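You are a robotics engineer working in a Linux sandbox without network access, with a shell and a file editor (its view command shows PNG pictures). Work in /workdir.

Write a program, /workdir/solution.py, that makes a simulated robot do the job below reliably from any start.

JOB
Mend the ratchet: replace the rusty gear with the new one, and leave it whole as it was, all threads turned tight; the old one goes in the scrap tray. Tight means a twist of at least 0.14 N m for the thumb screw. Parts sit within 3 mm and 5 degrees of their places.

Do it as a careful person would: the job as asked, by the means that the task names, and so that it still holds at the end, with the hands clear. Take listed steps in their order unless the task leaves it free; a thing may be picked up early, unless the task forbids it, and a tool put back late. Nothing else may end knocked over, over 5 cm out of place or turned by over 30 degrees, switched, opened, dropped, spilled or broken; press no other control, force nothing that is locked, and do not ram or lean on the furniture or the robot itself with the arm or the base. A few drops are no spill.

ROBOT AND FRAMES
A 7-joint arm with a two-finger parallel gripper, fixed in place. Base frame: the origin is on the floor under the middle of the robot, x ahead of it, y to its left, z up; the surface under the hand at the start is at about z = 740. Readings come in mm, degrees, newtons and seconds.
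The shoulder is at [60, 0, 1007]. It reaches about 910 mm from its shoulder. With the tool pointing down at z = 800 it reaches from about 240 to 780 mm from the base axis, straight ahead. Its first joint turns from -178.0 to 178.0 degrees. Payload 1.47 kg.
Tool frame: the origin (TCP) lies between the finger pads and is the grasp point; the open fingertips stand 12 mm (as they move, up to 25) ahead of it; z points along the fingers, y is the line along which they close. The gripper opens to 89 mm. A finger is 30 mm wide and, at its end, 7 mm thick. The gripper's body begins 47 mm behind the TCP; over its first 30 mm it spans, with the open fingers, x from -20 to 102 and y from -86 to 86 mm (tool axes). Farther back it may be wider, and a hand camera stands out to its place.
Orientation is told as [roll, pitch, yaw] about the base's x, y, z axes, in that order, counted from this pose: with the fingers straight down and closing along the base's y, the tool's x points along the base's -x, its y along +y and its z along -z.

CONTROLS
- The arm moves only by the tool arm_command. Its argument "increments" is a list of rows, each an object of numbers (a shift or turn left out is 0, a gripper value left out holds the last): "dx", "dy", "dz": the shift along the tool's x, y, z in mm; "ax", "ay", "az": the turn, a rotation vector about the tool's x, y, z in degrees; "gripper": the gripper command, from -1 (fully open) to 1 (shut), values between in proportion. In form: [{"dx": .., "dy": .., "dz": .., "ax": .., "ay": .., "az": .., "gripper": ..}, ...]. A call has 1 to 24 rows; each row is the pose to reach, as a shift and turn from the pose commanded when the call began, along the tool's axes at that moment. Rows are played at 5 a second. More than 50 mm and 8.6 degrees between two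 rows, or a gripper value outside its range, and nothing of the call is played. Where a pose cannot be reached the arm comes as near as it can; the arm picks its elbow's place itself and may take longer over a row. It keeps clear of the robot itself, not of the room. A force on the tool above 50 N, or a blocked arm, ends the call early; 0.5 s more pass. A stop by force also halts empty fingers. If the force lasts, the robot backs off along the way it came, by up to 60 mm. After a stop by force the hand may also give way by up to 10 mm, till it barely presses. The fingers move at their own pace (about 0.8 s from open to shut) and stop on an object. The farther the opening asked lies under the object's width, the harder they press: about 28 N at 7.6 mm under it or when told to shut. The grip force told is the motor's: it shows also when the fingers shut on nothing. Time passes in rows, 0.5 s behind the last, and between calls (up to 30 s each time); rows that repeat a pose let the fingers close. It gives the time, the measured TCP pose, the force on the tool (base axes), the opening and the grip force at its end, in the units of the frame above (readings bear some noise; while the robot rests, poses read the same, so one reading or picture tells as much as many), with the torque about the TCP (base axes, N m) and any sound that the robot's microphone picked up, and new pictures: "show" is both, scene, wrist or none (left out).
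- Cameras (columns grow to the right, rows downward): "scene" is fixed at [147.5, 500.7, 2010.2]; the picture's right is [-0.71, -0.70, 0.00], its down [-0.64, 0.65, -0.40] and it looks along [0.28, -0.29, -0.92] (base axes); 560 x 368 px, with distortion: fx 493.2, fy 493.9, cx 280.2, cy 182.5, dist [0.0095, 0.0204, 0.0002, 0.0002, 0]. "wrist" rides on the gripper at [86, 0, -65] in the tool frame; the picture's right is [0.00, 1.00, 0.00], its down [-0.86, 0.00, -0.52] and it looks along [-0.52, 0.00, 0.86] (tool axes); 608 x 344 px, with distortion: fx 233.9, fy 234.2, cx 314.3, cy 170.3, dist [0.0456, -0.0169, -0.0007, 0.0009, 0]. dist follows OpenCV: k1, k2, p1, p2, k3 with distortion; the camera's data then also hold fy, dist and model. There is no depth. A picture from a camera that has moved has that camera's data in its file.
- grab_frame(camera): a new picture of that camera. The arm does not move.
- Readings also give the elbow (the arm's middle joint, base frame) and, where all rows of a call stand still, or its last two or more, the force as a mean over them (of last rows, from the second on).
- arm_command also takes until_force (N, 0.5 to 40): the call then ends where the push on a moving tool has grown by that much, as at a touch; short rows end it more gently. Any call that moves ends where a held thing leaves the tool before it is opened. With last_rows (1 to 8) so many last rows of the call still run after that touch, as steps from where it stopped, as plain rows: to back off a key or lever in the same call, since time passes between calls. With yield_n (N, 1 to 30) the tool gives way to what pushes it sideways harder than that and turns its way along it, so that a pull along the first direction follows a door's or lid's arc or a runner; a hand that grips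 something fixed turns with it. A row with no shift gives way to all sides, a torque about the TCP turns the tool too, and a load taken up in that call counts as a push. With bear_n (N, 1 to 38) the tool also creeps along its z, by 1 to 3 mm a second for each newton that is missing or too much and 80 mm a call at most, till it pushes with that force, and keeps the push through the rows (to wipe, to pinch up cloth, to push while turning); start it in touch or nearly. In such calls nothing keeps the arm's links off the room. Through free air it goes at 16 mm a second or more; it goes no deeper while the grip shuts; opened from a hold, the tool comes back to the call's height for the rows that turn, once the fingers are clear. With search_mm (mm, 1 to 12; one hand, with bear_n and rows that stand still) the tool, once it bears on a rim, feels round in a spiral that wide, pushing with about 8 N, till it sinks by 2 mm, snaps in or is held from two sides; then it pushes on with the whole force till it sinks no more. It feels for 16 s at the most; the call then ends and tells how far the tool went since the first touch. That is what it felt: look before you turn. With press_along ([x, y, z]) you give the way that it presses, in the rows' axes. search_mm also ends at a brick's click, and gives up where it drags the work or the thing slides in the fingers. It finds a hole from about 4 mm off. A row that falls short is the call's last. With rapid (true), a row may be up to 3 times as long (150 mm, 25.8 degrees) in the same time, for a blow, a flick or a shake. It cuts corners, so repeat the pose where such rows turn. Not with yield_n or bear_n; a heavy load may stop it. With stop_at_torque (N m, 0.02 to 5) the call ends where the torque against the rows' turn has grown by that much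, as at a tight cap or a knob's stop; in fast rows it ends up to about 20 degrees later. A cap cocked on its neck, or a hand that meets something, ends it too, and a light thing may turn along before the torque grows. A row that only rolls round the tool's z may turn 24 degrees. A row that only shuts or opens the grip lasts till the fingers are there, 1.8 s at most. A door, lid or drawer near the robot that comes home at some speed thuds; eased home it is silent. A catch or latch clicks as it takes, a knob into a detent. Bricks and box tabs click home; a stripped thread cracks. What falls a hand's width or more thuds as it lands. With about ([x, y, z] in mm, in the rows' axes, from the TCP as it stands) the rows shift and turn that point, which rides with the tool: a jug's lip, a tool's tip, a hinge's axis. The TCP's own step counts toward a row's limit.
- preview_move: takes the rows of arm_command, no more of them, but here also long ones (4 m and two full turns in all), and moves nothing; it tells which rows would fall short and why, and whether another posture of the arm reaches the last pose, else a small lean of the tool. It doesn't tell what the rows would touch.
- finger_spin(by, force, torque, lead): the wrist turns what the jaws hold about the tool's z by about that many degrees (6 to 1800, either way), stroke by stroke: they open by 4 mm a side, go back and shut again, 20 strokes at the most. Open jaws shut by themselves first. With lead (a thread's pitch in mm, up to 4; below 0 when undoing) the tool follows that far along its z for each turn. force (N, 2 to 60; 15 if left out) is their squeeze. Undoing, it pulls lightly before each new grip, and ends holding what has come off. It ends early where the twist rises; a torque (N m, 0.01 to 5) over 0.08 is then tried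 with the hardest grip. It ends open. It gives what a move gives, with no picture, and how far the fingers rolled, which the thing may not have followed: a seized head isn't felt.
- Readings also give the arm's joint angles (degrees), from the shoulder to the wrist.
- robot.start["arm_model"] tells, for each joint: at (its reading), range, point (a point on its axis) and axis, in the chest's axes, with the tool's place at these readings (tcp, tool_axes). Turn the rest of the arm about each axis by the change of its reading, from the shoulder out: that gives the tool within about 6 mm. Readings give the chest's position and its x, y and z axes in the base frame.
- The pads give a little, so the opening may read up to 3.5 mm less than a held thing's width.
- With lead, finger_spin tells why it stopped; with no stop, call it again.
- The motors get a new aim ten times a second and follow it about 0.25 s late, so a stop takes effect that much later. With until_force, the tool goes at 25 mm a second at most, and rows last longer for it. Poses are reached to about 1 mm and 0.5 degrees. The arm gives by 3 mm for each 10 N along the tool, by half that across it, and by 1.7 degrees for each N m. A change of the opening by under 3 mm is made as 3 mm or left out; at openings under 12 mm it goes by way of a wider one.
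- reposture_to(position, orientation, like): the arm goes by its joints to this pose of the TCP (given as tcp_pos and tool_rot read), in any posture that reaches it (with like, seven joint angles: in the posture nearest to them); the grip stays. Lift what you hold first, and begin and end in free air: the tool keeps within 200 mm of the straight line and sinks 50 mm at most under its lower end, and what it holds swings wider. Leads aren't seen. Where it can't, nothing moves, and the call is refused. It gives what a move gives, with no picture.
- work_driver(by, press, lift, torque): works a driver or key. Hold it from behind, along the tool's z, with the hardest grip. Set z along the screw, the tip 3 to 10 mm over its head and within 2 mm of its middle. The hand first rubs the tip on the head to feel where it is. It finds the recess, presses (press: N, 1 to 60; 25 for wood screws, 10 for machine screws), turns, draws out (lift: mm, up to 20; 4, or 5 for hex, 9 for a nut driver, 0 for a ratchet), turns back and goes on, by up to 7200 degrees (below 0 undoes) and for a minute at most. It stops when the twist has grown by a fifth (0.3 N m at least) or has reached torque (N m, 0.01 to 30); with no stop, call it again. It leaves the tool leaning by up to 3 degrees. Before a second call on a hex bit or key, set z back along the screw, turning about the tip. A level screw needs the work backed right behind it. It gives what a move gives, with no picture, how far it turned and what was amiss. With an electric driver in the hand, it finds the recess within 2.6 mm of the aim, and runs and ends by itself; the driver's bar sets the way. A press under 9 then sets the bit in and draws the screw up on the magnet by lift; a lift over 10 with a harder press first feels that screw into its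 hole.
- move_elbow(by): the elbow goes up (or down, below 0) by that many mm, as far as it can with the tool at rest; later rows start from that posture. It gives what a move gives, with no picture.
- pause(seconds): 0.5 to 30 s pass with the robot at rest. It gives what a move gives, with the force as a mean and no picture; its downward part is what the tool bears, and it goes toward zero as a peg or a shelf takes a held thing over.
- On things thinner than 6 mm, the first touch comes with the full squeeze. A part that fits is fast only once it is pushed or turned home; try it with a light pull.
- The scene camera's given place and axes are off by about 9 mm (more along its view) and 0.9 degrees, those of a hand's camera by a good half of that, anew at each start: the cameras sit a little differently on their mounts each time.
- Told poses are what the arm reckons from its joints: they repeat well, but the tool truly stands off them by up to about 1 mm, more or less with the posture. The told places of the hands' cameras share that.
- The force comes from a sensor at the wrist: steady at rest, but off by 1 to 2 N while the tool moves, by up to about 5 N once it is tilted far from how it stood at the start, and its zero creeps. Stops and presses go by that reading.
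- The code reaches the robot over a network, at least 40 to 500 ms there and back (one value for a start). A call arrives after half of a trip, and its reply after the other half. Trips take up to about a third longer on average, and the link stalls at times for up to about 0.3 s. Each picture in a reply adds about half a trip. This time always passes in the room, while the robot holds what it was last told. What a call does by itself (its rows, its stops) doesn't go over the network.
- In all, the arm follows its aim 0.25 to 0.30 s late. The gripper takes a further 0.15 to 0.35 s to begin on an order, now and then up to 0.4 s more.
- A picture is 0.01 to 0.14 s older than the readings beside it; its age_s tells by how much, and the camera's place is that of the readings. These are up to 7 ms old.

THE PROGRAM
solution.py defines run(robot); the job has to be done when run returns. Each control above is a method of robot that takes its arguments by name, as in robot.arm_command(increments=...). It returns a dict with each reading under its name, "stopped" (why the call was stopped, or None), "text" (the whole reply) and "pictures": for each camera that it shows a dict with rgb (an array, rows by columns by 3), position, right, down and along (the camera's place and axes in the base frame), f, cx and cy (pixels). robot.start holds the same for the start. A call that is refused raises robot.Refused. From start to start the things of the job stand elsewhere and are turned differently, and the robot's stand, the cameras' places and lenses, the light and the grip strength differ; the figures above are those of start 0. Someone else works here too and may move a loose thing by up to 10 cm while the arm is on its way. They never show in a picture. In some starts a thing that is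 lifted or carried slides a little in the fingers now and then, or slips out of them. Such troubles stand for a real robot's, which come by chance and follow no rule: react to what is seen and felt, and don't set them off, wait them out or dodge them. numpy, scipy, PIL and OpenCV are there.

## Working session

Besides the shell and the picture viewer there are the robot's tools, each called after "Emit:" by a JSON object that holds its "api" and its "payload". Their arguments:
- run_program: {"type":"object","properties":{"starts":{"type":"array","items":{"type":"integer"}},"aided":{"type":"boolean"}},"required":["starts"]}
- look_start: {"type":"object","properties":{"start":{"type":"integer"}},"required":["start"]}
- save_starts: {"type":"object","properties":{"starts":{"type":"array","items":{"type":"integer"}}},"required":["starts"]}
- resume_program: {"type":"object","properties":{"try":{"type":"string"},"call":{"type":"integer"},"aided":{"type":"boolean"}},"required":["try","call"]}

Start 0 reads:
time_s: 0.0
tcp_pos: [362.7, 146.7, 1103.3]
tool_rot: [0.0, 0.0, -0.1]
wrist_force: [0.0, 0.0, 0.0]
wrist_torque: [0.0, 0.0, 0.0]
gripper_width: 88.8
gripper_force: 0.1
joint angles: [57.4, -30.0, -22.9, 119.9, -11.2, 88.2, -142.2]
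elbow: [21.0, -99.0, 1285.2]
chest position: [0.1, 0.0, 1007.0]
chest axes: [[1.0, 0.0004, 0.0], [-0.0004, 1.0, 0.0], [0.0, 0.0, 1.0]]
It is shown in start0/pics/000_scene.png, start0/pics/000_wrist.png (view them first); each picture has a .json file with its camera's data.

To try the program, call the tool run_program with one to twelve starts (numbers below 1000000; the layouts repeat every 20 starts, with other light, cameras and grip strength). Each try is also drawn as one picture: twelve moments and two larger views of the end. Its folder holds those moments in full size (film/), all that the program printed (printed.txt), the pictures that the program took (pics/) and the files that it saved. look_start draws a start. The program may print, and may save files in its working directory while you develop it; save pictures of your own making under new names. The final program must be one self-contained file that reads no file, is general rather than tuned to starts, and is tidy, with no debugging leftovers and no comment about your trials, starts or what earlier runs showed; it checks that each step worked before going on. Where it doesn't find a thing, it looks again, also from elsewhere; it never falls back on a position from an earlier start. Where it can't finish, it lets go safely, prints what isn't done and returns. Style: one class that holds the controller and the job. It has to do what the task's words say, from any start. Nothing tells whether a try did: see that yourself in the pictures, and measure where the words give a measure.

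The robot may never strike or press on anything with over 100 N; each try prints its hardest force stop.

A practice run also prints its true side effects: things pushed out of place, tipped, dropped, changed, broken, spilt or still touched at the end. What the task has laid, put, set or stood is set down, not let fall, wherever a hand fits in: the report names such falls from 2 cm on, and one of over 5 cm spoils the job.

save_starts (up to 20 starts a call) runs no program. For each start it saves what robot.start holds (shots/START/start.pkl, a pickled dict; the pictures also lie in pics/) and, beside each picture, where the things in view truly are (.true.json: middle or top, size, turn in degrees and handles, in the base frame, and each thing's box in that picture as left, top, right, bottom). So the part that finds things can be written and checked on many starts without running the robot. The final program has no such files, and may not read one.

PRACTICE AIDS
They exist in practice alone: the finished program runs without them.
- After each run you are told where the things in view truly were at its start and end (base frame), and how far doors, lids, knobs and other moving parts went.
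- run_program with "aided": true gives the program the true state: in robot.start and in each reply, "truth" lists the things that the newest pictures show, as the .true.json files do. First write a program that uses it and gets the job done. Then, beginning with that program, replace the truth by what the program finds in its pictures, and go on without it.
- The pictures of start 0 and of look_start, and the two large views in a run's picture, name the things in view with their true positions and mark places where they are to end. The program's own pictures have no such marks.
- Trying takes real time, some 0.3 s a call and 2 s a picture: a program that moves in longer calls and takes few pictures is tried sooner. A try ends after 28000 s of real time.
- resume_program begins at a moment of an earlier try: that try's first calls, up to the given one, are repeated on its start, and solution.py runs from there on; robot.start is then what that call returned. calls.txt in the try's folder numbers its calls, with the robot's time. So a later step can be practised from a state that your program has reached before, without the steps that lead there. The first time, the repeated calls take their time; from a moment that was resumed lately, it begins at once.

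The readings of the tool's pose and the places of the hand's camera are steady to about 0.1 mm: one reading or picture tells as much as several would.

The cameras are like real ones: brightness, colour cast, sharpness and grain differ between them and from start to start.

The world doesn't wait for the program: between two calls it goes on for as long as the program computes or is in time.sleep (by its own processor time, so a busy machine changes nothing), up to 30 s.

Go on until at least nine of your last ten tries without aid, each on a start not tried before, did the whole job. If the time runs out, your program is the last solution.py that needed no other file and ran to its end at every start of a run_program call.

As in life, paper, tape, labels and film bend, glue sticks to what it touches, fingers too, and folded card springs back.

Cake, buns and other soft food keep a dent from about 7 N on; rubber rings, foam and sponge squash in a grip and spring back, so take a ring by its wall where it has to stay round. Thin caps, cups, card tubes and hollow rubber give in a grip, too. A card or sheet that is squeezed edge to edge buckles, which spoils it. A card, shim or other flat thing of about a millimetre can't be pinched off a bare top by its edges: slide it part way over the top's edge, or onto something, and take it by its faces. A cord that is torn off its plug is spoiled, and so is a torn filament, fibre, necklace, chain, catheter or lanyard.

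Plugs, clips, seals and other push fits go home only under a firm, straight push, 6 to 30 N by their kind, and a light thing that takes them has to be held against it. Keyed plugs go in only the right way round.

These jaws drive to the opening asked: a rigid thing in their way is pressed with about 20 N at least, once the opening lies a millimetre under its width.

```bash
cd /workdir; ls -laR . | head -50; cat start0/pics/*.json; nproc; free -g; python3 -c "import cv2, scipy, numpy; print(cv2.__version__, scipy.__version__, numpy.__version__)"
```

```text
.:
total 16
drwxr-xr-x  4 agent agent 4096 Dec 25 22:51 .
drwxr-xr-x 22 root  root  4096 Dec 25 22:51 ..
drwxr-xr-x  2 agent agent 4096 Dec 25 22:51 pics
drwxr-xr-x  3 agent agent 4096 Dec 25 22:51 start0

./pics:
total 8
drwxr-xr-x 2 agent agent 4096 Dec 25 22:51 .
drwxr-xr-x 4 agent agent 4096 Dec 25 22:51 ..

./start0:
total 12
drwxr-xr-x 3 agent agent 4096 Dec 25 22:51 .
drwxr-xr-x 4 agent agent 4096 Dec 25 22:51 ..
drwxr-xr-x 2 agent agent 4096 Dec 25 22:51 pics

./start0/pics:
total 588
drwxr-xr-x 2 agent agent   4096 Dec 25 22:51 .
drwxr-xr-x 3 agent agent   4096 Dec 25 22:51 ..
-rw-r--r-- 1 agent agent    274 Jan  1  1970 000_scene.json
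-rw-r--r-- 1 agent agent 340855 Jan  1  1970 000_scene.png
-rw-r--r-- 1 agent agent    273 Jan  1  1970 000_wrist.json
-rw-r--r-- 1 agent agent 238279 Jan  1  1970 000_wrist.png
{"position": [147.5, 500.7, 2010.2], "right": [-0.7116, -0.7026, 0.0], "down": [-0.6434, 0.6517, -0.4016], "along": [0.2822, -0.2858, -0.9158], "f": 493.2, "cx": 280.2, "cy": 182.5, "fy": 493.9, "dist": [0.0095, 0.0204, 0.0002, 0.0002, 0], "model": "radial", "age_s": 0.124}{"position": [276.4, 146.8, 1168.1], "right": [0.0009, 1.0, -0.0019], "down": [0.8559, 0.0002, 0.5173], "along": [0.5173, -0.0021, -0.8559], "f": 233.9, "cx": 314.3, "cy": 170.3, "fy": 234.2, "dist": [0.0456, -0.0169, -0.0007, 0.0009, 0], "model": "radial", "age_s": 0.122}2
               total        used        free      shared  buff/cache   available
Mem:               3           0           3           0           0           3
Swap:              0           0           0
4.12.0 1.16.1 2.3.5
```

View /workdir/start0/pics/000_scene.png

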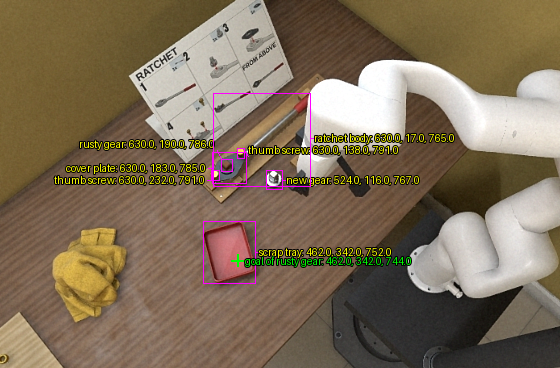

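View /workdir/start0/pics/000_wrist.png

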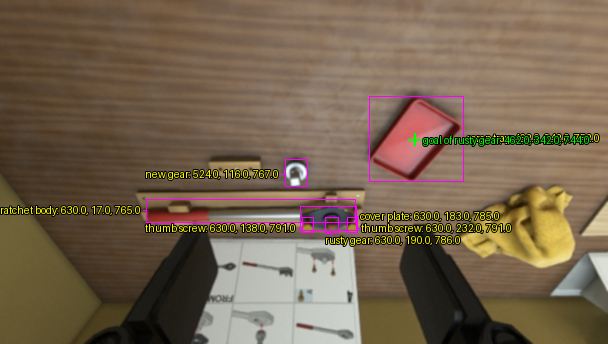

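Emit:
{"api": "save_starts", "payload": {"starts": [0,1,2,3,4,5,6,7,8,9,10,11,12,13,14,15,16,17,18,19]}}

```text
shots/0: start.pkl, pics/000_scene.true.json, pics/000_wrist.true.json
shots/1: start.pkl, pics/000_scene.true.json, pics/000_wrist.true.json
shots/2: start.pkl, pics/000_scene.true.json, pics/000_wrist.true.json
shots/3: start.pkl, pics/000_scene.true.json, pics/000_wrist.true.json
shots/4: start.pkl, pics/000_scene.true.json, pics/000_wrist.true.json
shots/5: start.pkl, pics/000_scene.true.json, pics/000_wrist.true.json
shots/6: start.pkl, pics/000_scene.true.json, pics/000_wrist.true.json
shots/7: start.pkl, pics/000_scene.true.json, pics/000_wrist.true.json
shots/8: start.pkl, pics/000_scene.true.json, pics/000_wrist.true.json
shots/9: start.pkl, pics/000_scene.true.json, pics/000_wrist.true.json
shots/10: start.pkl, pics/000_scene.true.json, pics/000_wrist.true.json
shots/11: start.pkl, pics/000_scene.true.json, pics/000_wrist.true.json
shots/12: start.pkl, pics/000_scene.true.json, pics/000_wrist.true.json
shots/13: start.pkl, pics/000_scene.true.json, pics/000_wrist.true.json
shots/14: start.pkl, pics/000_scene.true.json, pics/000_wrist.true.json
shots/15: start.pkl, pics/000_scene.true.json, pics/000_wrist.true.json
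shots/16: start.pkl, pics/000_scene.true.json, pics/000_wrist.true.json
shots/17: start.pkl, pics/000_scene.true.json, pics/000_wrist.true.json
shots/18: start.pkl, pics/000_scene.true.json, pics/000_wrist.true.json
shots/19: start.pkl, pics/000_scene.true.json, pics/000_wrist.true.json
```

```bash
cd /workdir; ls -R shots/0; cat shots/0/pics/000_scene.true.json; echo; cat shots/0/pics/000_wrist.true.json; echo; python3 -c "
import pickle
d=pickle.load(open('shots/0/start.pkl','rb'))
for k,v in d.items():
    if k=='pictures':
        for c,p in v.items(): print(c,{a:(b if a!='rgb' else b.shape) for a,b in p.items()})
    else: print(k,':',v)
"
```

```text
shots/0:
pics
start.pkl

shots/0/pics:
000_scene.json
000_scene.png
000_scene.true.json
000_wrist.json
000_wrist.png
000_wrist.true.json
{"time_s": 0.0, "things": [{"name": "new gear", "centre": [524.0, 116.0, 767.0], "size": [44.0, 44.0, 55.0], "yaw": 5.0, "tilt": 0, "foot_top_z": [740.0, 795.0], "box": [266, 170, 282, 189]}, {"name": "cover plate", "centre": [630.0, 183.0, 785.0], "size": [121.0, 66.0, 15.0], "yaw": -90.0, "tilt": 0, "foot_top_z": [778.0, 793.0], "box": [212, 152, 246, 183]}, {"name": "thumb screw", "centre": [630.0, 232.0, 791.0], "size": [21.0, 21.0, 40.0], "yaw": -90.0, "tilt": 0, "foot_top_z": [771.0, 811.0], "box": [211, 170, 219, 180]}, {"name": "thumb screw", "centre": [630.0, 138.0, 791.0], "size": [21.0, 21.0, 40.0], "yaw": -90.0, "tilt": 0, "foot_top_z": [771.0, 811.0], "box": [237, 148, 244, 158]}, {"name": "rusty gear", "centre": [630.0, 190.0, 786.0], "size": [44.0, 44.0, 55.0], "yaw": -90.0, "tilt": 0, "foot_top_z": [759.0, 814.0], "box": [221, 159, 232, 171]}, {"name": "scrap tray", "top": [462.0, 342.0, 744.0], "size": [134.0, 104.0], "yaw": 152.0}, {"name": "scrap tray", "centre":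 [462.0, 342.0, 752.0], "size": [140.0, 110.0, 25.0], "yaw": 152.0, "tilt": 0, "foot_top_z": [740.0, 765.0], "box": [203, 221, 255, 283]}, {"name": "ratchet body", "centre": [630.0, 17.0, 765.0], "size": [453.0, 66.0, 26.0], "yaw": -90.0, "tilt": 0, "foot_top_z": [752.0, 778.0], "box": [213, 93, 310, 186]}]}
{"time_s": 0.0, "things": [{"name": "new gear", "centre": [524.0, 116.0, 767.0], "size": [44.0, 44.0, 55.0], "yaw": 5.0, "tilt": 0, "foot_top_z": [740.0, 795.0], "box": [285, 159, 307, 186]}, {"name": "cover plate", "centre": [630.0, 183.0, 785.0], "size": [121.0, 66.0, 15.0], "yaw": -90.0, "tilt": 0, "foot_top_z": [778.0, 793.0], "box": [300, 206, 356, 230]}, {"name": "thumb screw", "centre": [630.0, 232.0, 791.0], "size": [21.0, 21.0, 40.0], "yaw": -90.0, "tilt": 0, "foot_top_z": [771.0, 811.0], "box": [347, 217, 357, 232]}, {"name": "thumb screw", "centre": [630.0, 138.0, 791.0], "size": [21.0, 21.0, 40.0], "yaw": -90.0, "tilt": 0, "foot_top_z": [771.0, 811.0], "box": [302, 217, 313, 232]}, {"name": "rusty gear", "centre": [630.0, 190.0, 786.0], "size": [44.0, 44.0, 55.0], "yaw": -90.0, "tilt": 0, "foot_top_z": [759.0, 814.0], "box": [325, 217, 338, 232]}, {"name": "scrap tray", "top": [462.0, 342.0, 744.0], "size": [134.0, 104.0], "yaw": 152.0}, {"name": "scrap tray", "centre": [462.0, 342.0, 752.0], "size": [140.0, 110.0, 25.0], "yaw": 152.0, "tilt": 0, "foot_top_z": [740.0, 765.0], "box": [369, 96, 463, 181]}, {"name": "ratchet body", "centre": [630.0, 17.0, 765.0], "size": [453.0, 66.0, 26.0], "yaw": -90.0, "tilt": 0, "foot_top_z": [752.0, 778.0], "box": [146, 199, 355, 222]}]}
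stopped : None
text : time_s: 0.0
tcp_pos: [362.7, 146.7, 1103.3]
tool_rot: [0.0, 0.0, -0.1]
wrist_force: [0.0, 0.0, 0.0]
wrist_torque: [0.0, 0.0, 0.0]
gripper_width: 88.8
gripper_force: 0.1
joint angles: [57.4, -30.0, -22.9, 119.9, -11.2, 88.2, -142.2]
elbow: [21.0, -99.0, 1285.2]
chest position: [0.1, 0.0, 1007.0]
chest axes: [[1.0, 0.0004, 0.0], [-0.0004, 1.0, 0.0], [0.0, 0.0, 1.0]]
time_s : 0.0
tcp_pos : [362.7, 146.7, 1103.3]
tool_rot : [0.0, 0.0, -0.1]
wrist_force : [0.0, 0.0, 0.0]
wrist_torque : [0.0, 0.0, 0.0]
gripper_width : 88.8
gripper_force : 0.1
joint angles : [57.4, -30.0, -22.9, 119.9, -11.2, 88.2, -142.2]
elbow : [21.0, -99.0, 1285.2]
chest position : [0.1, 0.0, 1007.0]
chest axes : [[1.0, 0.0004, 0.0], [-0.0004, 1.0, 0.0], [0.0, 0.0, 1.0]]
scene {'position': array([ 147.5,  500.7, 2010.2]), 'right': array([-0.7116, -0.7026,  0.    ]), 'down': array([-0.6434,  0.6517, -0.4016]), 'along': array([ 0.2822, -0.2858, -0.9158]), 'f': 493.2, 'cx': 280.2, 'cy': 182.5, 'fy': 493.9, 'dist': array([0.0095, 0.0204, 0.0002, 0.0002, 0.    ]), 'model': 'radial', 'age_s': 0.124, 'rgb': (368, 560, 3)}
wrist {'position': array([ 276.4,  146.8, 1168.1]), 'right': array([ 9.0e-04,  1.0e+00, -1.9e-03]), 'down': array([8.559e-01, 2.000e-04, 5.173e-01]), 'along': array([ 0.5173, -0.0021, -0.8559]), 'f': 233.9, 'cx': 314.3, 'cy': 170.3, 'fy': 234.2, 'dist': array([ 0.0456, -0.0169, -0.0007,  0.0009,  0.    ]), 'model': 'radial', 'age_s': 0.122, 'rgb': (344, 608, 3)}
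arm_model : {'at': [57.43, -30.0, -22.86, 119.89, -11.19, 88.18, -142.17], 'range': [[-175.0, 175.0], [-116.0, 118.0], [-175.0, 175.0], [-3.0, 181.0], [-175.0, 175.0], [-95.0, 178.0], [-175.0, 175.0]], 'point': [[60.0, 0.0, 0.0], [60.0, 0.0, 0.0], [-18.9, -123.5, 253.7], [20.9, -99.1, 277.9], [302.7, 100.0, 342.9], [302.7, 100.0, 342.9], [362.8, 146.5, 245.9]], 'axis': [[0.0, 0.0, 1.0], [-0.8428, 0.5383, 0.0], [-0.2691, -0.4214, 0.866], [-0.5955, 0.7795, 0.1942], [0.7903, 0.6118, -0.0321], [-0.6121, 0.7908, 0.0002], [-0.0004, -0.0001, -1.0]], 'slides': [False, False, False, False, False, False, False], 'tcp': [362.7, 146.5, 96.1], 'tool_axes': [[-1.0, 0.0015, 0.0004], [0.0015, 1.0, -0.0001], [-0.0004, -0.0001, -1.0]]}
```

```bash
cd /workdir; python3 -c "
import json,pickle
for s in range(20):
    d=pickle.load(open(f'shots/{s}/start.pkl','rb'))
    t=json.load(open(f'shots/{s}/pics/000_scene.true.json'))['things']
    w=json.load(open(f'shots/{s}/pics/000_wrist.true.json'))['things']
    print('==',s,d['tcp_pos'],d['tool_rot'],d['joint angles'],d['chest position'],d['pictures']['scene']['position'], d['pictures']['scene']['rgb'].shape, d['pictures']['wrist']['rgb'].shape, d['pictures']['wrist']['f'])
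    seen=set()
    for tag,l in (('s',t),('w',w)):
      for x in l:
        if 'centre' in x:
            k=(x['name'],tuple(x['centre']))
            if k in seen: continue
            seen.add(k)
            print('  ',tag,x['name'],x['centre'],x['size'],x['yaw'],x['foot_top_z'])
"
mkdir -p v; python3 -c "
from PIL import Image
for c,(w,h) in (('scene',(560,368)),('wrist',(608,344))):
  for k in range(2):
    im=Image.new('RGB',(w*3,h*4))
    for i in range(10):
        im.paste(Image.open(f'shots/{k*10+i}/pics/000_{c}.png'),((i%3)*w,(i//3)*h))
    im.save(f'v/{c}{k}.png')
"
```

```text
== 0 [362.7, 146.7, 1103.3] [0.0, 0.0, -0.1] [57.4, -30.0, -22.9, 119.9, -11.2, 88.2, -142.2] [0.1, 0.0, 1007.0] [ 147.5  500.7 2010.2] (368, 560, 3) (344, 608, 3) 233.9
   s new gear [524.0, 116.0, 767.0] [44.0, 44.0, 55.0] 5.0 [740.0, 795.0]
   s cover plate [630.0, 183.0, 785.0] [121.0, 66.0, 15.0] -90.0 [778.0, 793.0]
   s thumb screw [630.0, 232.0, 791.0] [21.0, 21.0, 40.0] -90.0 [771.0, 811.0]
   s thumb screw [630.0, 138.0, 791.0] [21.0, 21.0, 40.0] -90.0 [771.0, 811.0]
   s rusty gear [630.0, 190.0, 786.0] [44.0, 44.0, 55.0] -90.0 [759.0, 814.0]
   s scrap tray [462.0, 342.0, 752.0] [140.0, 110.0, 25.0] 152.0 [740.0, 765.0]
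   s ratchet body [630.0, 17.0, 765.0] [453.0, 66.0, 26.0] -90.0 [752.0, 778.0]
== 1 [424.0, -44.4, 1025.3] [-0.1, -0.1, 0.1] [74.0, -53.2, -55.5, 125.4, -41.5, 91.2, -148.3] [0.0, -0.1, 1006.8] [ 311.2  144.  1718.2] (368, 560, 3) (344, 608, 3) 233.9
   s new gear [484.0, 71.0, 767.0] [44.0, 44.0, 55.0] 70.0 [740.0, 795.0]
   s cover plate [680.0, -67.0, 785.0] [121.0, 66.0, 15.0] -90.0 [778.0, 793.0]
   s thumb screw [680.0, -18.0, 791.0] [21.0, 21.0, 40.0] -90.0 [771.0, 811.0]
   s thumb screw [680.0, -112.0, 791.0] [21.0, 21.0, 40.0] -90.0 [771.0, 811.0]
   s rusty gear [680.0, -60.0, 786.0] [44.0, 44.0, 55.0] -90.0 [759.0, 814.0]
   s ratchet body [680.0, -233.0, 765.0] [453.0, 66.0, 26.0] -90.0 [752.0, 778.0]
== 2 [442.0, -138.3, 1061.5] [0.0, 0.0, -0.2] [-45.1, -15.4, 21.9, 116.2, 5.8, 78.3, 155.0] [0.1, 0.2, 1007.2] [ 338.3   36.4 1790.4] (368, 560, 3) (344, 608, 3) 233.9
   s new gear [469.0, 134.0, 767.0] [44.0, 44.0, 55.0] -24.0 [740.0, 795.0]
   s cover plate [680.0, 33.0, 785.0] [121.0, 66.0, 15.0] -90.0 [778.0, 793.0]
   s thumb screw [680.0, 82.0, 791.0] [21.0, 21.0, 40.0] -90.0 [771.0, 811.0]
   s thumb screw [680.0, -12.0, 791.0] [21.0, 21.0, 40.0] -90.0 [771.0, 811.0]
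   s rusty gear [680.0, 40.0, 786.0] [44.0, 44.0, 55.0] -90.0 [759.0, 814.0]
   s ratchet body [680.0, -133.0, 765.0] [453.0, 66.0, 26.0] -90.0 [752.0, 778.0]
== 3 [463.2, -130.2, 1071.6] [0.0, 0.1, 0.1] [-51.9, -12.6, 30.1, 111.2, 6.4, 79.9, 156.5] [0.1, -0.1, 1006.9] [ 3.3670e+02 -8.0000e-01  1.7507e+03] (368, 560, 3) (344, 608, 3) 233.9
   s new gear [504.0, 154.0, 767.0] [44.0, 44.0, 55.0] 48.0 [740.0, 795.0]
   s cover plate [630.0, 83.0, 785.0] [121.0, 66.0, 15.0] -90.0 [778.0, 793.0]
   s thumb screw [630.0, 132.0, 791.0] [21.0, 21.0, 40.0] -90.0 [771.0, 811.0]
   s thumb screw [630.0, 38.0, 791.0] [21.0, 21.0, 40.0] -90.0 [771.0, 811.0]
   s rusty gear [630.0, 90.0, 786.0] [44.0, 44.0, 55.0] -90.0 [759.0, 814.0]
   s ratchet body [630.0, -83.0, 765.0] [453.0, 66.0, 26.0] -90.0 [752.0, 778.0]
== 4 [371.3, 124.9, 1086.3] [0.1, 0.0, -0.2] [70.0, -35.8, -34.0, 122.7, -19.0, 88.2, -137.9] [-0.0, -0.0, 1006.9] [ 306.5   96.  1687.4] (368, 560, 3) (344, 608, 3) 233.9
   s new gear [718.0, 36.0, 767.0] [44.0, 44.0, 55.0] -22.0 [740.0, 795.0]
   s cover plate [630.0, 83.0, 785.0] [121.0, 66.0, 15.0] -90.0 [778.0, 793.0]
   s thumb screw [630.0, 132.0, 791.0] [21.0, 21.0, 40.0] -90.0 [771.0, 811.0]
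   s thumb screw [630.0, 38.0, 791.0] [21.0, 21.0, 40.0] -90.0 [771.0, 811.0]
   s rusty gear [630.0, 90.0, 786.0] [44.0, 44.0, 55.0] -90.0 [759.0, 814.0]
   s ratchet body [630.0, -83.0, 765.0] [453.0, 66.0, 26.0] -90.0 [752.0, 778.0]
== 5 [516.2, 38.5, 1014.1] [0.0, 0.0, 0.1] [96.7, -31.7, -76.1, 111.6, -31.4, 78.8, -150.4] [-0.0, 0.1, 1006.9] [ 371.7 -229.6 1721.8] (368, 560, 3) (344, 608, 3) 233.9
   s new gear [616.0, 75.0, 767.0] [44.0, 44.0, 55.0] 131.0 [740.0, 795.0]
   s cover plate [730.0, -67.0, 785.0] [121.0, 66.0, 15.0] -90.0 [778.0, 793.0]
   s thumb screw [730.0, -18.0, 791.0] [21.0, 21.0, 40.0] -90.0 [771.0, 811.0]
   s thumb screw [730.0, -112.0, 791.0] [21.0, 21.0, 40.0] -90.0 [771.0, 811.0]
   s rusty gear [730.0, -60.0, 786.0] [44.0, 44.0, 55.0] -90.0 [759.0, 814.0]
   s scrap tray [780.0, 140.0, 752.0] [140.0, 110.0, 25.0] -90.0 [740.0, 765.0]
   s ratchet body [730.0, -233.0, 765.0] [453.0, 66.0, 26.0] -90.0 [752.0, 778.0]
== 6 [414.5, -142.0, 1071.6] [0.0, -0.1, 0.1] [-99.1, -42.2, 53.7, 116.5, 32.9, 91.4, 127.0] [0.1, -0.0, 1007.1] [ 352.6    4.1 1730.6] (368, 560, 3) (344, 608, 3) 233.9
   s new gear [519.0, 190.0, 767.0] [44.0, 44.0, 55.0] 131.0 [740.0, 795.0]
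   s cover plate [630.0, 33.0, 785.0] [121.0, 66.0, 15.0] -90.0 [778.0, 793.0]
   s thumb screw [630.0, 82.0, 791.0] [21.0, 21.0, 40.0] -90.0 [771.0, 811.0]
   s thumb screw [630.0, -12.0, 791.0] [21.0, 21.0, 40.0] -90.0 [771.0, 811.0]
   s rusty gear [630.0, 40.0, 786.0] [44.0, 44.0, 55.0] -90.0 [759.0, 814.0]
   s ratchet body [630.0, -133.0, 765.0] [453.0, 66.0, 26.0] -90.0 [752.0, 778.0]
== 7 [445.0, -32.5, 1031.2] [0.0, -0.1, 0.0] [77.6, -48.6, -58.3, 121.5, -39.7, 89.4, -148.9] [0.2, -0.1, 1006.8] [ 291.3  174.4 1740.4] (368, 560, 3) (344, 608, 3) 233.9
   s new gear [503.0, 244.0, 767.0] [44.0, 44.0, 55.0] -126.0 [740.0, 795.0]
   s cover plate [630.0, 83.0, 785.0] [121.0, 66.0, 15.0] -90.0 [778.0, 793.0]
   s thumb screw [630.0, 132.0, 791.0] [21.0, 21.0, 40.0] -90.0 [771.0, 811.0]
   s thumb screw [630.0, 38.0, 791.0] [21.0, 21.0, 40.0] -90.0 [771.0, 811.0]
   s rusty gear [630.0, 90.0, 786.0] [44.0, 44.0, 55.0] -90.0 [759.0, 814.0]
   s ratchet body [630.0, -83.0, 765.0] [453.0, 66.0, 26.0] -90.0 [752.0, 778.0]
== 8 [423.0, -265.5, 1103.9] [0.0, 0.0, 0.2] [-39.0, -5.2, 2.7, 100.2, 0.2, 85.0, 143.5] [-0.1, -0.0, 1007.0] [ 409.9  -10.9 1720.7] (368, 560, 3) (344, 608, 3) 233.9
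   s new gear [617.0, 196.0, 767.0] [44.0, 44.0, 55.0] -112.0 [740.0, 795.0]
   s cover plate [680.0, 33.0, 785.0] [121.0, 66.0, 15.0] -90.0 [778.0, 793.0]
   s thumb screw [680.0, 82.0, 791.0] [21.0, 21.0, 40.0] -90.0 [771.0, 811.0]
   s thumb screw [680.0, -12.0, 791.0] [21.0, 21.0, 40.0] -90.0 [771.0, 811.0]
   s rusty gear [680.0, 40.0, 786.0] [44.0, 44.0, 55.0] -90.0 [759.0, 814.0]
== 9 [386.0, 67.6, 1100.5] [0.0, 0.0, -0.1] [78.5, -44.5, -42.2, 119.2, -28.3, 96.1, -137.5] [-0.0, -0.1, 1007.0] [ 169.8 -324.6 1492.5] (368, 560, 3) (344, 608, 3) 233.9
   s new gear [507.0, 171.0, 767.0] [44.0, 44.0, 55.0] 15.0 [740.0, 795.0]
   s cover plate [630.0, 83.0, 785.0] [121.0, 66.0, 15.0] -90.0 [778.0, 793.0]
   s thumb screw [630.0, 132.0, 791.0] [21.0, 21.0, 40.0] -90.0 [771.0, 811.0]
   s thumb screw [630.0, 38.0, 791.0] [21.0, 21.0, 40.0] -90.0 [771.0, 811.0]
   s rusty gear [630.0, 90.0, 786.0] [44.0, 44.0, 55.0] -90.0 [759.0, 814.0]
   s ratchet body [630.0, -83.0, 765.0] [453.0, 66.0, 26.0] -90.0 [752.0, 778.0]
== 10 [432.9, -209.9, 1054.1] [-0.3, 0.3, 0.3] [-39.7, -10.1, 9.6, 113.3, 1.3, 76.8, 149.1] [0.0, 0.1, 1007.1] [ 121.6   14.7 1986.4] (368, 560, 3) (344, 608, 3) 233.9
   s new gear [467.0, 33.0, 767.0] [44.0, 44.0, 55.0] -47.0 [740.0, 795.0]
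   s cover plate [630.0, -67.0, 785.0] [121.0, 66.0, 15.0] -90.0 [778.0, 793.0]
   s thumb screw [630.0, -18.0, 791.0] [21.0, 21.0, 40.0] -90.0 [771.0, 811.0]
   s thumb screw [630.0, -112.0, 791.0] [21.0, 21.0, 40.0] -90.0 [771.0, 811.0]
   s rusty gear [630.0, -60.0, 786.0] [44.0, 44.0, 55.0] -90.0 [759.0, 814.0]
   s ratchet body [630.0, -233.0, 765.0] [453.0, 66.0, 26.0] -90.0 [752.0, 778.0]
== 11 [377.7, 351.5, 1080.8] [0.0, 0.0, 0.0] [45.6, -0.9, 2.2, 99.3, 0.1, 81.7, -132.2] [0.0, -0.0, 1007.0] [ 252.   -77.9 1748.5] (368, 560, 3) (344, 608, 3) 233.9
   s new gear [497.0, 44.0, 767.0] [44.0, 44.0, 55.0] -33.0 [740.0, 795.0]
   s cover plate [630.0, -17.0, 785.0] [121.0, 66.0, 15.0] -90.0 [778.0, 793.0]
   s thumb screw [630.0, 32.0, 791.0] [21.0, 21.0, 40.0] -90.0 [771.0, 811.0]
   s thumb screw [630.0, -62.0, 791.0] [21.0, 21.0, 40.0] -90.0 [771.0, 811.0]
   s rusty gear [630.0, -10.0, 786.0] [44.0, 44.0, 55.0] -90.0 [759.0, 814.0]Traceback (most recent call last):
  File "<string>", line 15, in <module>
    print('  ',tag,x['name'],x['centre'],x['size'],x['yaw'],x['foot_top_z'])
                                         ~^^^^^^^^
KeyError: 'size'
```

View /workdir/v/scene0.png

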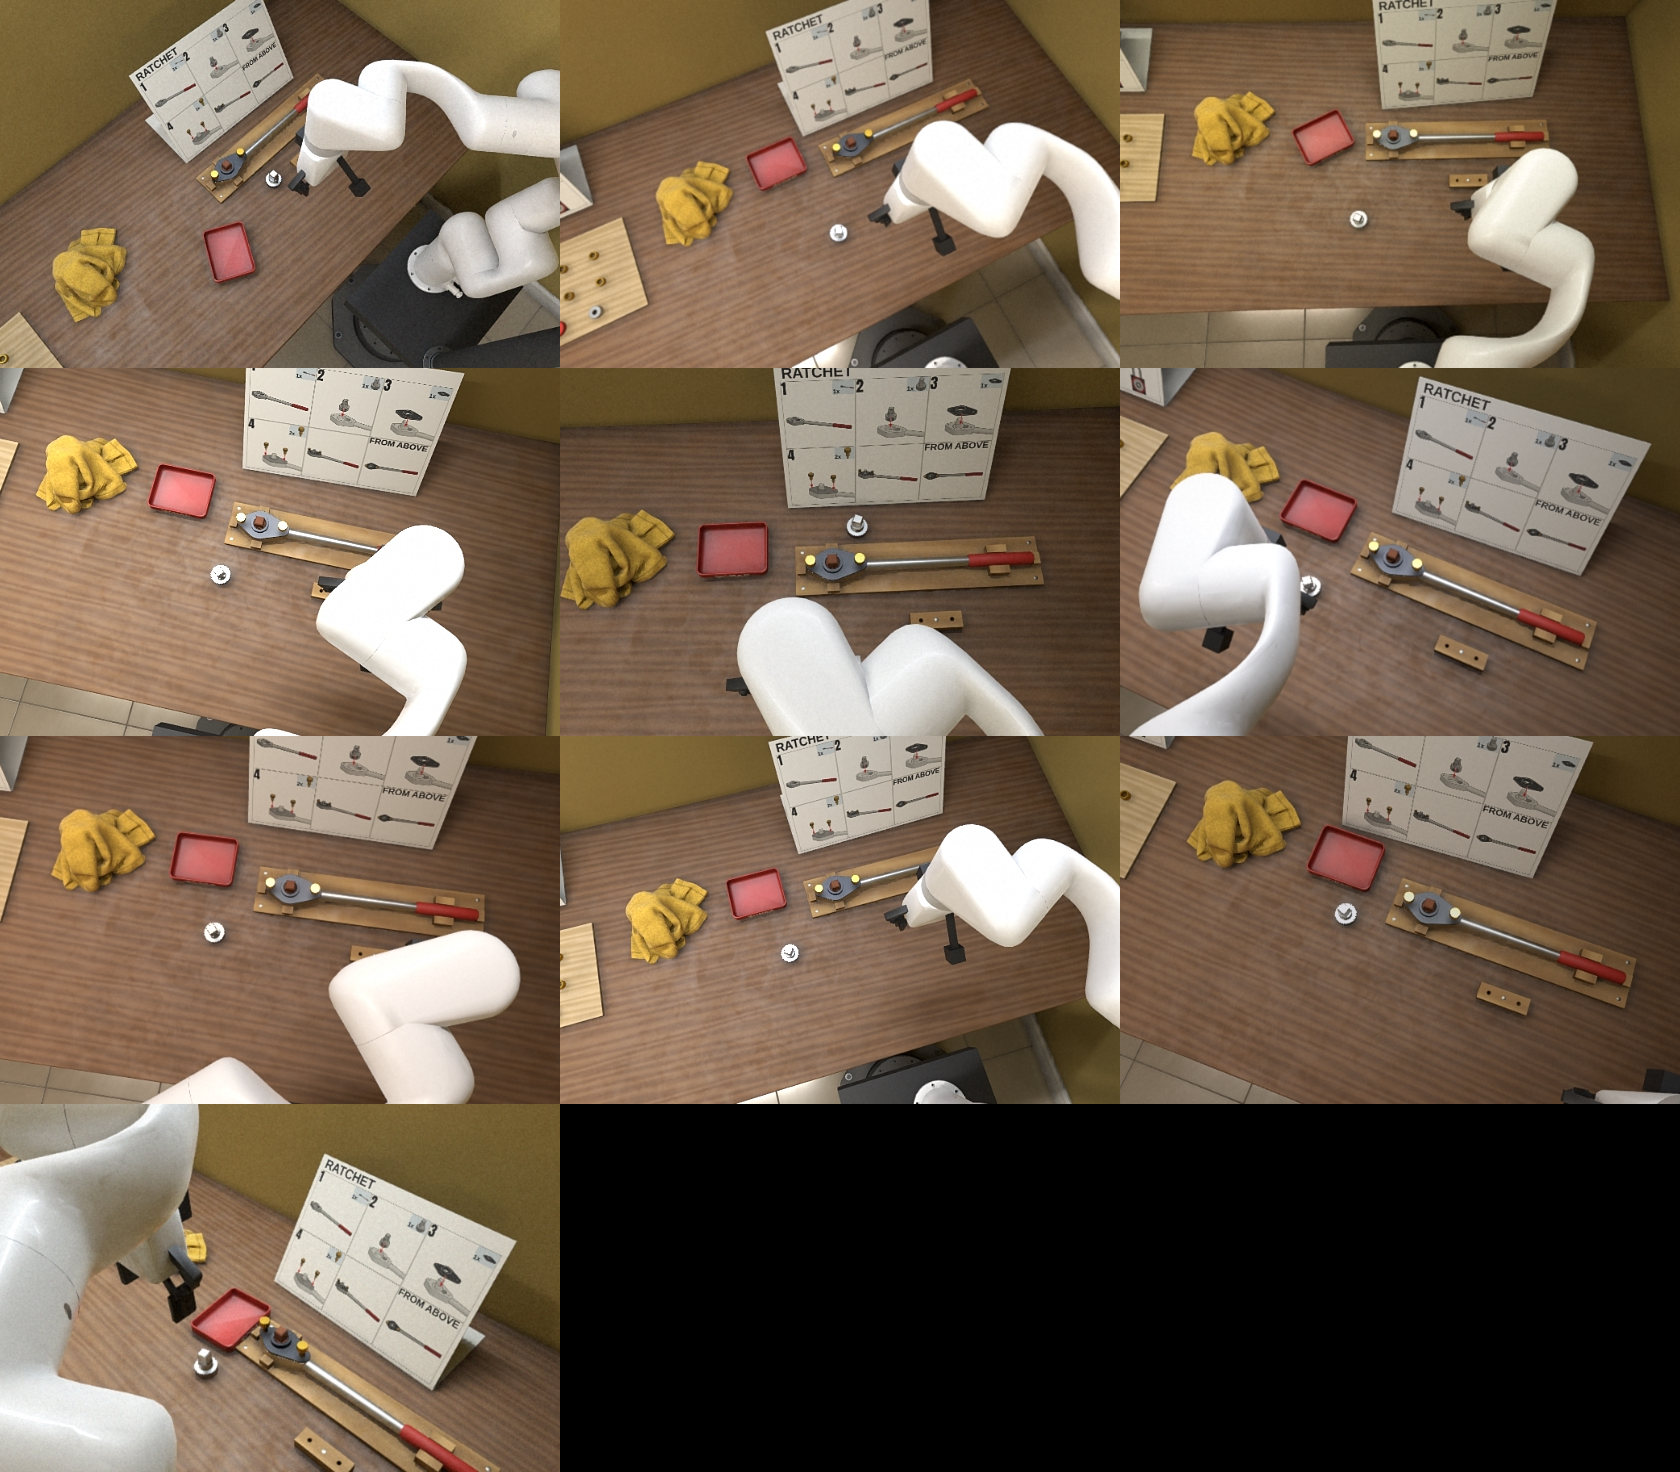

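View /workdir/v/wrist0.png

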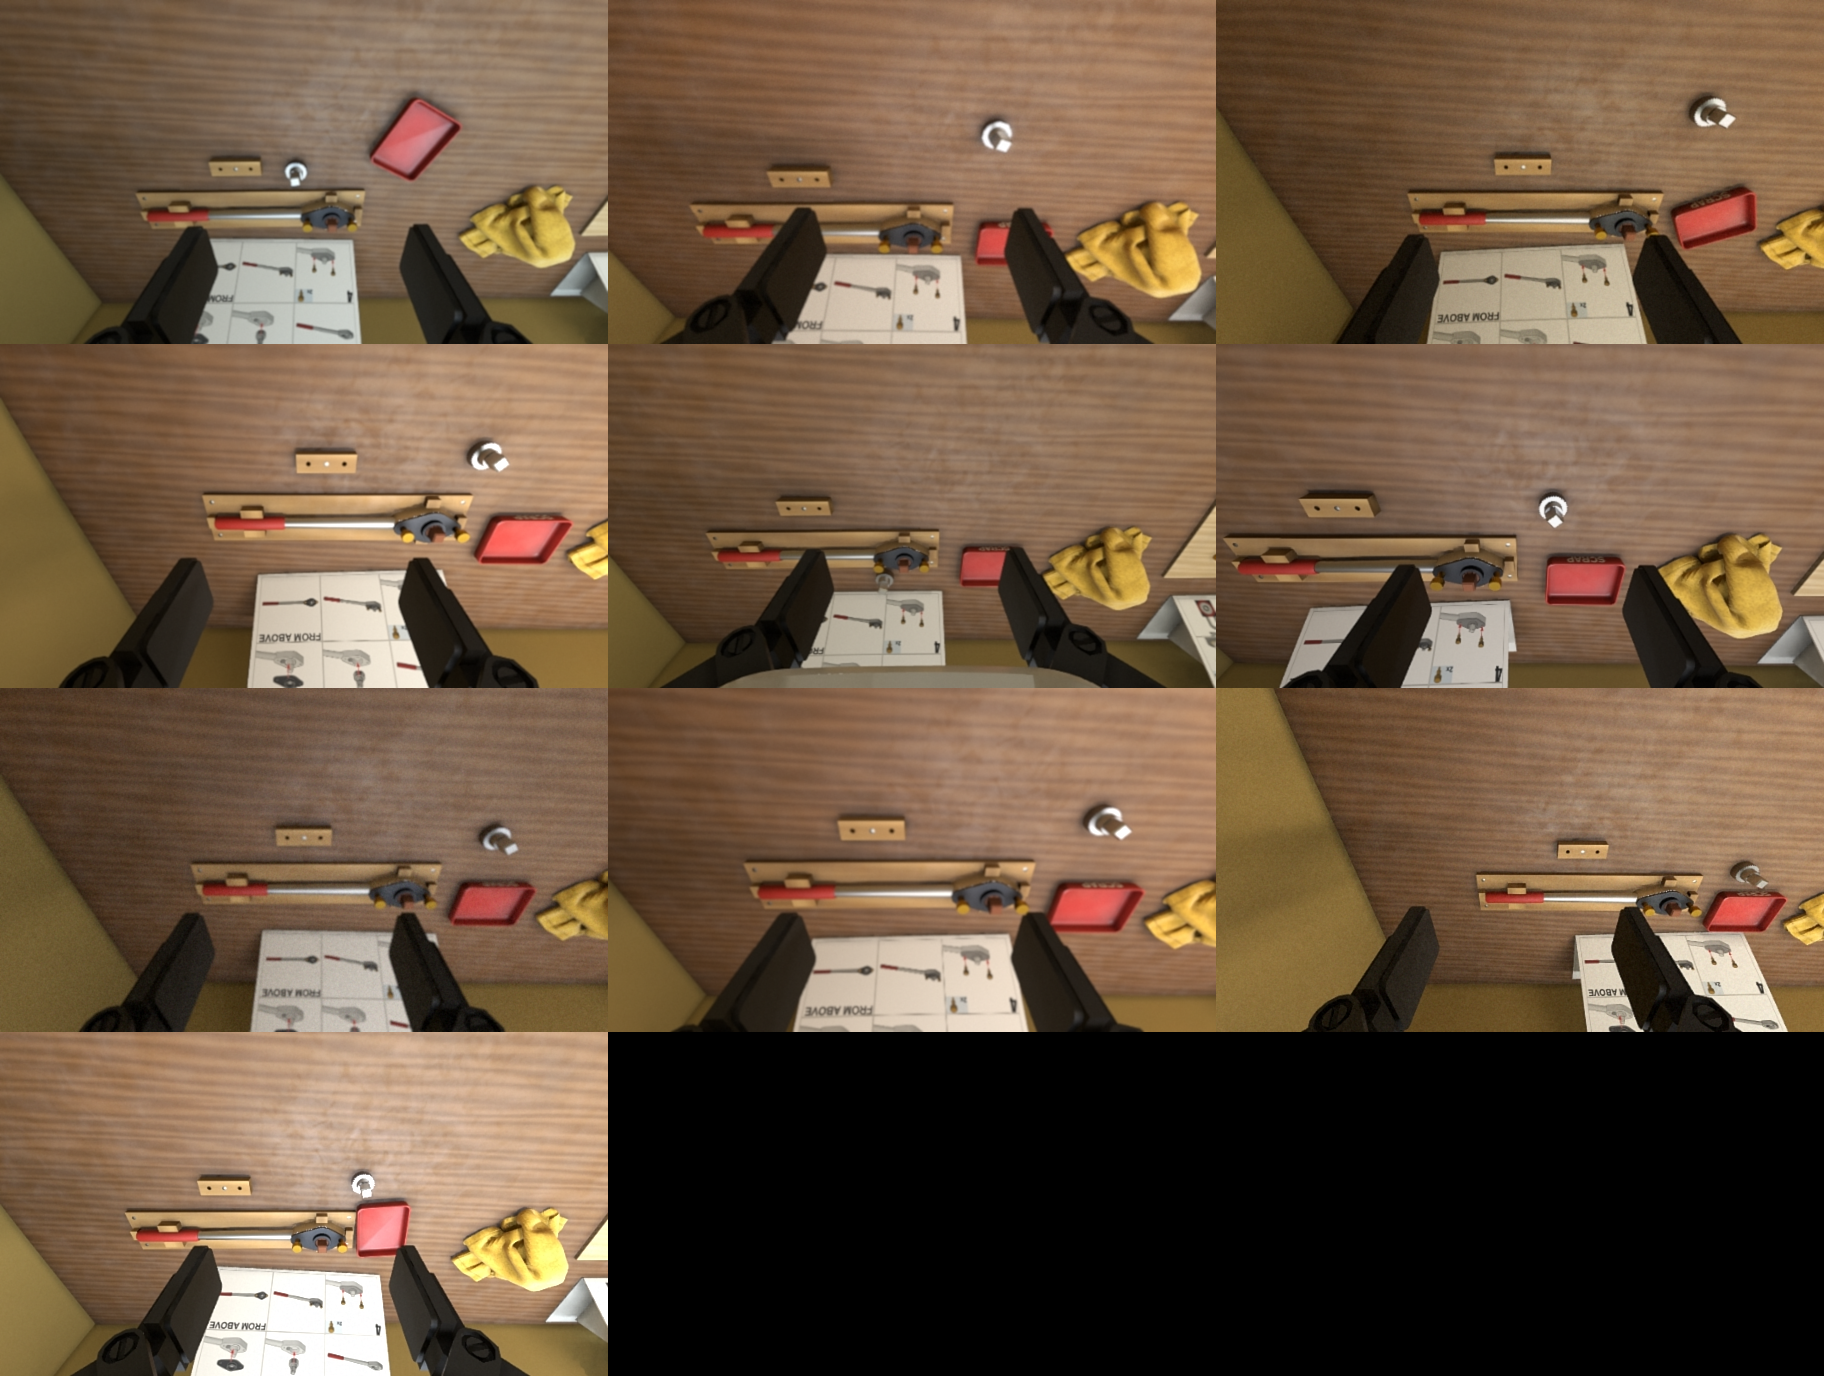

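```bash
cd /workdir; python3 -c "
import json,pickle
import numpy as np
for s in range(20):
    d=pickle.load(open(f'shots/{s}/start.pkl','rb'))
    t=json.load(open(f'shots/{s}/pics/000_scene.true.json'))['things']
    w=json.load(open(f'shots/{s}/pics/000_wrist.true.json'))['things']
    o={}
    for x in t+w:
        if 'centre' in x: o.setdefault(x['name'],(x['centre'][:2],x.get('yaw')))
    p=d['pictures']['wrist']
    print(s,d['tcp_pos'],{k:v for k,v in o.items() if k not in('thumb screw','cover plate','ratchet body')}, np.round(p['position']-np.array(d['tcp_pos']),1),p['along'],p['f'],p['cx'],p['cy'],p['dist'])
"
cat shots/11/pics/000_scene.true.json
```

```text
0 [362.7, 146.7, 1103.3] {'new gear': ([524.0, 116.0], 5.0), 'rusty gear': ([630.0, 190.0], -90.0), 'scrap tray': ([462.0, 342.0], 152.0)} [-86.3   0.1  64.8] [ 0.5173 -0.0021 -0.8559] 233.9 314.3 170.3 [ 0.0456 -0.0169 -0.0007  0.0009  0.    ]
1 [424.0, -44.4, 1025.3] {'new gear': ([484.0, 71.0], 70.0), 'rusty gear': ([680.0, -60.0], -90.0)} [-86.6   0.2  64.8] [ 5.196e-01 -2.000e-04 -8.545e-01] 233.9 314.3 170.3 [ 0.0456 -0.0169 -0.0007  0.0009  0.    ]
2 [442.0, -138.3, 1061.5] {'new gear': ([469.0, 134.0], -24.0), 'rusty gear': ([680.0, 40.0], -90.0)} [-86.5   0.1  64.9] [ 0.5173 -0.0013 -0.8558] 233.9 314.3 170.3 [ 0.0456 -0.0169 -0.0007  0.0009  0.    ]
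3 [463.2, -130.2, 1071.6] {'new gear': ([504.0, 154.0], 48.0), 'rusty gear': ([630.0, 90.0], -90.0)} [-86.1   0.3  65.2] [ 0.5165  0.0022 -0.8563] 233.9 314.3 170.3 [ 0.0456 -0.0169 -0.0007  0.0009  0.    ]
4 [371.3, 124.9, 1086.3] {'new gear': ([718.0, 36.0], -22.0), 'rusty gear': ([630.0, 90.0], -90.0)} [-86.    0.2  64.1] [ 0.5177  0.0011 -0.8556] 233.9 314.3 170.3 [ 0.0456 -0.0169 -0.0007  0.0009  0.    ]
5 [516.2, 38.5, 1014.1] {'new gear': ([616.0, 75.0], 131.0), 'rusty gear': ([730.0, -60.0], -90.0), 'scrap tray': ([780.0, 140.0], -90.0)} [-86.2   0.   64.9] [ 5.174e-01 -8.000e-04 -8.558e-01] 233.9 314.3 170.3 [ 0.0456 -0.0169 -0.0007  0.0009  0.    ]
6 [414.5, -142.0, 1071.6] {'new gear': ([519.0, 190.0], 131.0), 'rusty gear': ([630.0, 40.0], -90.0)} [-86.7  -0.3  65.2] [ 0.518   0.0025 -0.8554] 233.9 314.3 170.3 [ 0.0456 -0.0169 -0.0007  0.0009  0.    ]
7 [445.0, -32.5, 1031.2] {'new gear': ([503.0, 244.0], -126.0), 'rusty gear': ([630.0, 90.0], -90.0)} [-86.1   0.2  64.8] [ 0.5174 -0.0014 -0.8558] 233.9 314.3 170.3 [ 0.0456 -0.0169 -0.0007  0.0009  0.    ]
8 [423.0, -265.5, 1103.9] {'new gear': ([617.0, 196.0], -112.0), 'rusty gear': ([680.0, 40.0], -90.0)} [-86.   0.  65.] [ 0.5179  0.0024 -0.8554] 233.9 314.3 170.3 [ 0.0456 -0.0169 -0.0007  0.0009  0.    ]
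9 [386.0, 67.6, 1100.5] {'new gear': ([507.0, 171.0], 15.0), 'rusty gear': ([630.0, 90.0], -90.0)} [-86.3   0.3  64.8] [ 0.5187 -0.0015 -0.8549] 233.9 314.3 170.3 [ 0.0456 -0.0169 -0.0007  0.0009  0.    ]
10 [432.9, -209.9, 1054.1] {'new gear': ([467.0, 33.0], -47.0), 'rusty gear': ([630.0, -60.0], -90.0)} [-85.8  -0.4  65.3] [ 5.121e-01  2.000e-04 -8.590e-01] 233.9 314.3 170.3 [ 0.0456 -0.0169 -0.0007  0.0009  0.    ]
11 [377.7, 351.5, 1080.8] {'new gear': ([497.0, 44.0], -33.0), 'rusty gear': ([630.0, -10.0], -90.0), 'yellow t-shirt': ([673.0, 430.0], None)} [-86.2  -0.1  64.8] [ 5.166e-01 -2.000e-04 -8.563e-01] 233.9 314.3 170.3 [ 0.0456 -0.0169 -0.0007  0.0009  0.    ]
12 [399.7, 233.6, 1087.5] {'new gear': ([549.0, 211.0], 146.0), 'rusty gear': ([630.0, -10.0], -90.0), 'scrap tray': ([680.0, 190.0], -90.0)} [-86.4   0.2  65.1] [ 0.5174  0.0011 -0.8557] 233.9 314.3 170.3 [ 0.0456 -0.0169 -0.0007  0.0009  0.    ]
13 [425.8, -182.8, 1025.1] {'new gear': ([485.0, 332.0], -117.0), 'rusty gear': ([630.0, 90.0], -90.0)} [-86.3   0.1  65. ] [ 5.185e-01 -5.000e-04 -8.551e-01] 233.9 314.3 170.3 [ 0.0456 -0.0169 -0.0007  0.0009  0.    ]
14 [407.1, -59.3, 1080.0] {'new gear': ([546.0, -70.0], -109.0), 'rusty gear': ([680.0, -110.0], -90.0)} [-86.4   0.5  64.7] [ 0.5188 -0.0009 -0.8548] 233.9 314.3 170.3 [ 0.0456 -0.0169 -0.0007  0.0009  0.    ]
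15 [238.5, 322.8, 1030.9] {'new gear': ([527.0, 282.0], -63.0), 'rusty gear': ([680.0, 90.0], -90.0)} [-86.2  -0.2  64.9] [ 0.5174  0.0012 -0.8558] 233.9 314.3 170.3 [ 0.0456 -0.0169 -0.0007  0.0009  0.    ]
16 [470.9, -60.4, 1009.6] {'new gear': ([729.0, 158.0], -12.0), 'rusty gear': ([630.0, 90.0], -90.0)} [-86.3  -0.1  65.1] [ 5.173e-01  6.000e-04 -8.558e-01] 233.9 314.3 170.3 [ 0.0456 -0.0169 -0.0007  0.0009  0.    ]
17 [432.0, 195.3, 1016.8] {'new gear': ([466.0, 127.0], 29.0), 'rusty gear': ([630.0, 90.0], -90.0), 'scrap tray': ([680.0, 290.0], -90.0)} [-86.4   0.   65. ] [ 0.5194  0.001  -0.8545] 233.9 314.3 170.3 [ 0.0456 -0.0169 -0.0007  0.0009  0.    ]
18 [454.9, 84.6, 1031.6] {'new gear': ([462.0, 275.0], 174.0), 'rusty gear': ([630.0, 90.0], -90.0), 'scrap tray': ([680.0, 232.0], -6.0)} [-86.1  -0.3  64.6] [ 5.183e-01  4.000e-04 -8.552e-01] 233.9 314.3 170.3 [ 0.0456 -0.0169 -0.0007  0.0009  0.    ]
19 [438.0, 3.8, 1074.8] {'new gear': ([426.0, -314.0], 145.0), 'rusty gear': ([509.0, -453.0], -135.0)} [-86.3   0.2  65. ] [ 5.172e-01 -6.000e-04 -8.558e-01] 233.9 314.3 170.3 [ 0.0456 -0.0169 -0.0007  0.0009  0.    ]
{"time_s": 0.0, "things": [{"name": "new gear", "centre": [497.0, 44.0, 767.0], "size": [44.0, 44.0, 55.0], "yaw": -33.0, "tilt": 0, "foot_top_z": [740.0, 795.0], "box": [230, 199, 250, 221]}, {"name": "cover plate", "centre": [630.0, -17.0, 785.0], "size": [121.0, 66.0, 15.0], "yaw": -90.0, "tilt": 0, "foot_top_z": [778.0, 793.0], "box": [250, 138, 305, 166]}, {"name": "thumb screw", "centre": [630.0, 32.0, 791.0], "size": [21.0, 21.0, 40.0], "yaw": -90.0, "tilt": 0, "foot_top_z": [771.0, 811.0], "box": [250, 140, 259, 152]}, {"name": "thumb screw", "centre": [630.0, -62.0, 791.0], "size": [21.0, 21.0, 40.0], "yaw": -90.0, "tilt": 0, "foot_top_z":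 [771.0, 811.0], "box": [293, 146, 303, 158]}, {"name": "rusty gear", "centre": [630.0, -10.0, 786.0], "size": [44.0, 44.0, 55.0], "yaw": -90.0, "tilt": 0, "foot_top_z": [759.0, 814.0], "box": [267, 142, 280, 157]}, {"name": "scrap tray", "top": [680.0, 190.0, 744.0], "size": [134.0, 104.0], "yaw": -90.0}, {"name": "yellow t-shirt", "centre": [673.0, 430.0, 772.0], "corners": [[572.0, 481.0, 743.0], [720.0, 312.0, 748.0], [772.0, 385.0, 742.0], [602.0, 529.0, 743.0]], "top_z": 851.0, "own_corners": [[594.0, 425.0, 741.0], [666.0, 434.0, 741.0], [722.0, 331.0, 741.0], [618.0, 506.0, 741.0]], "lies_open": 0.2, "neck": [756.0, 407.0, 745.0], "box": [39, 72, 144, 154]}]}
```

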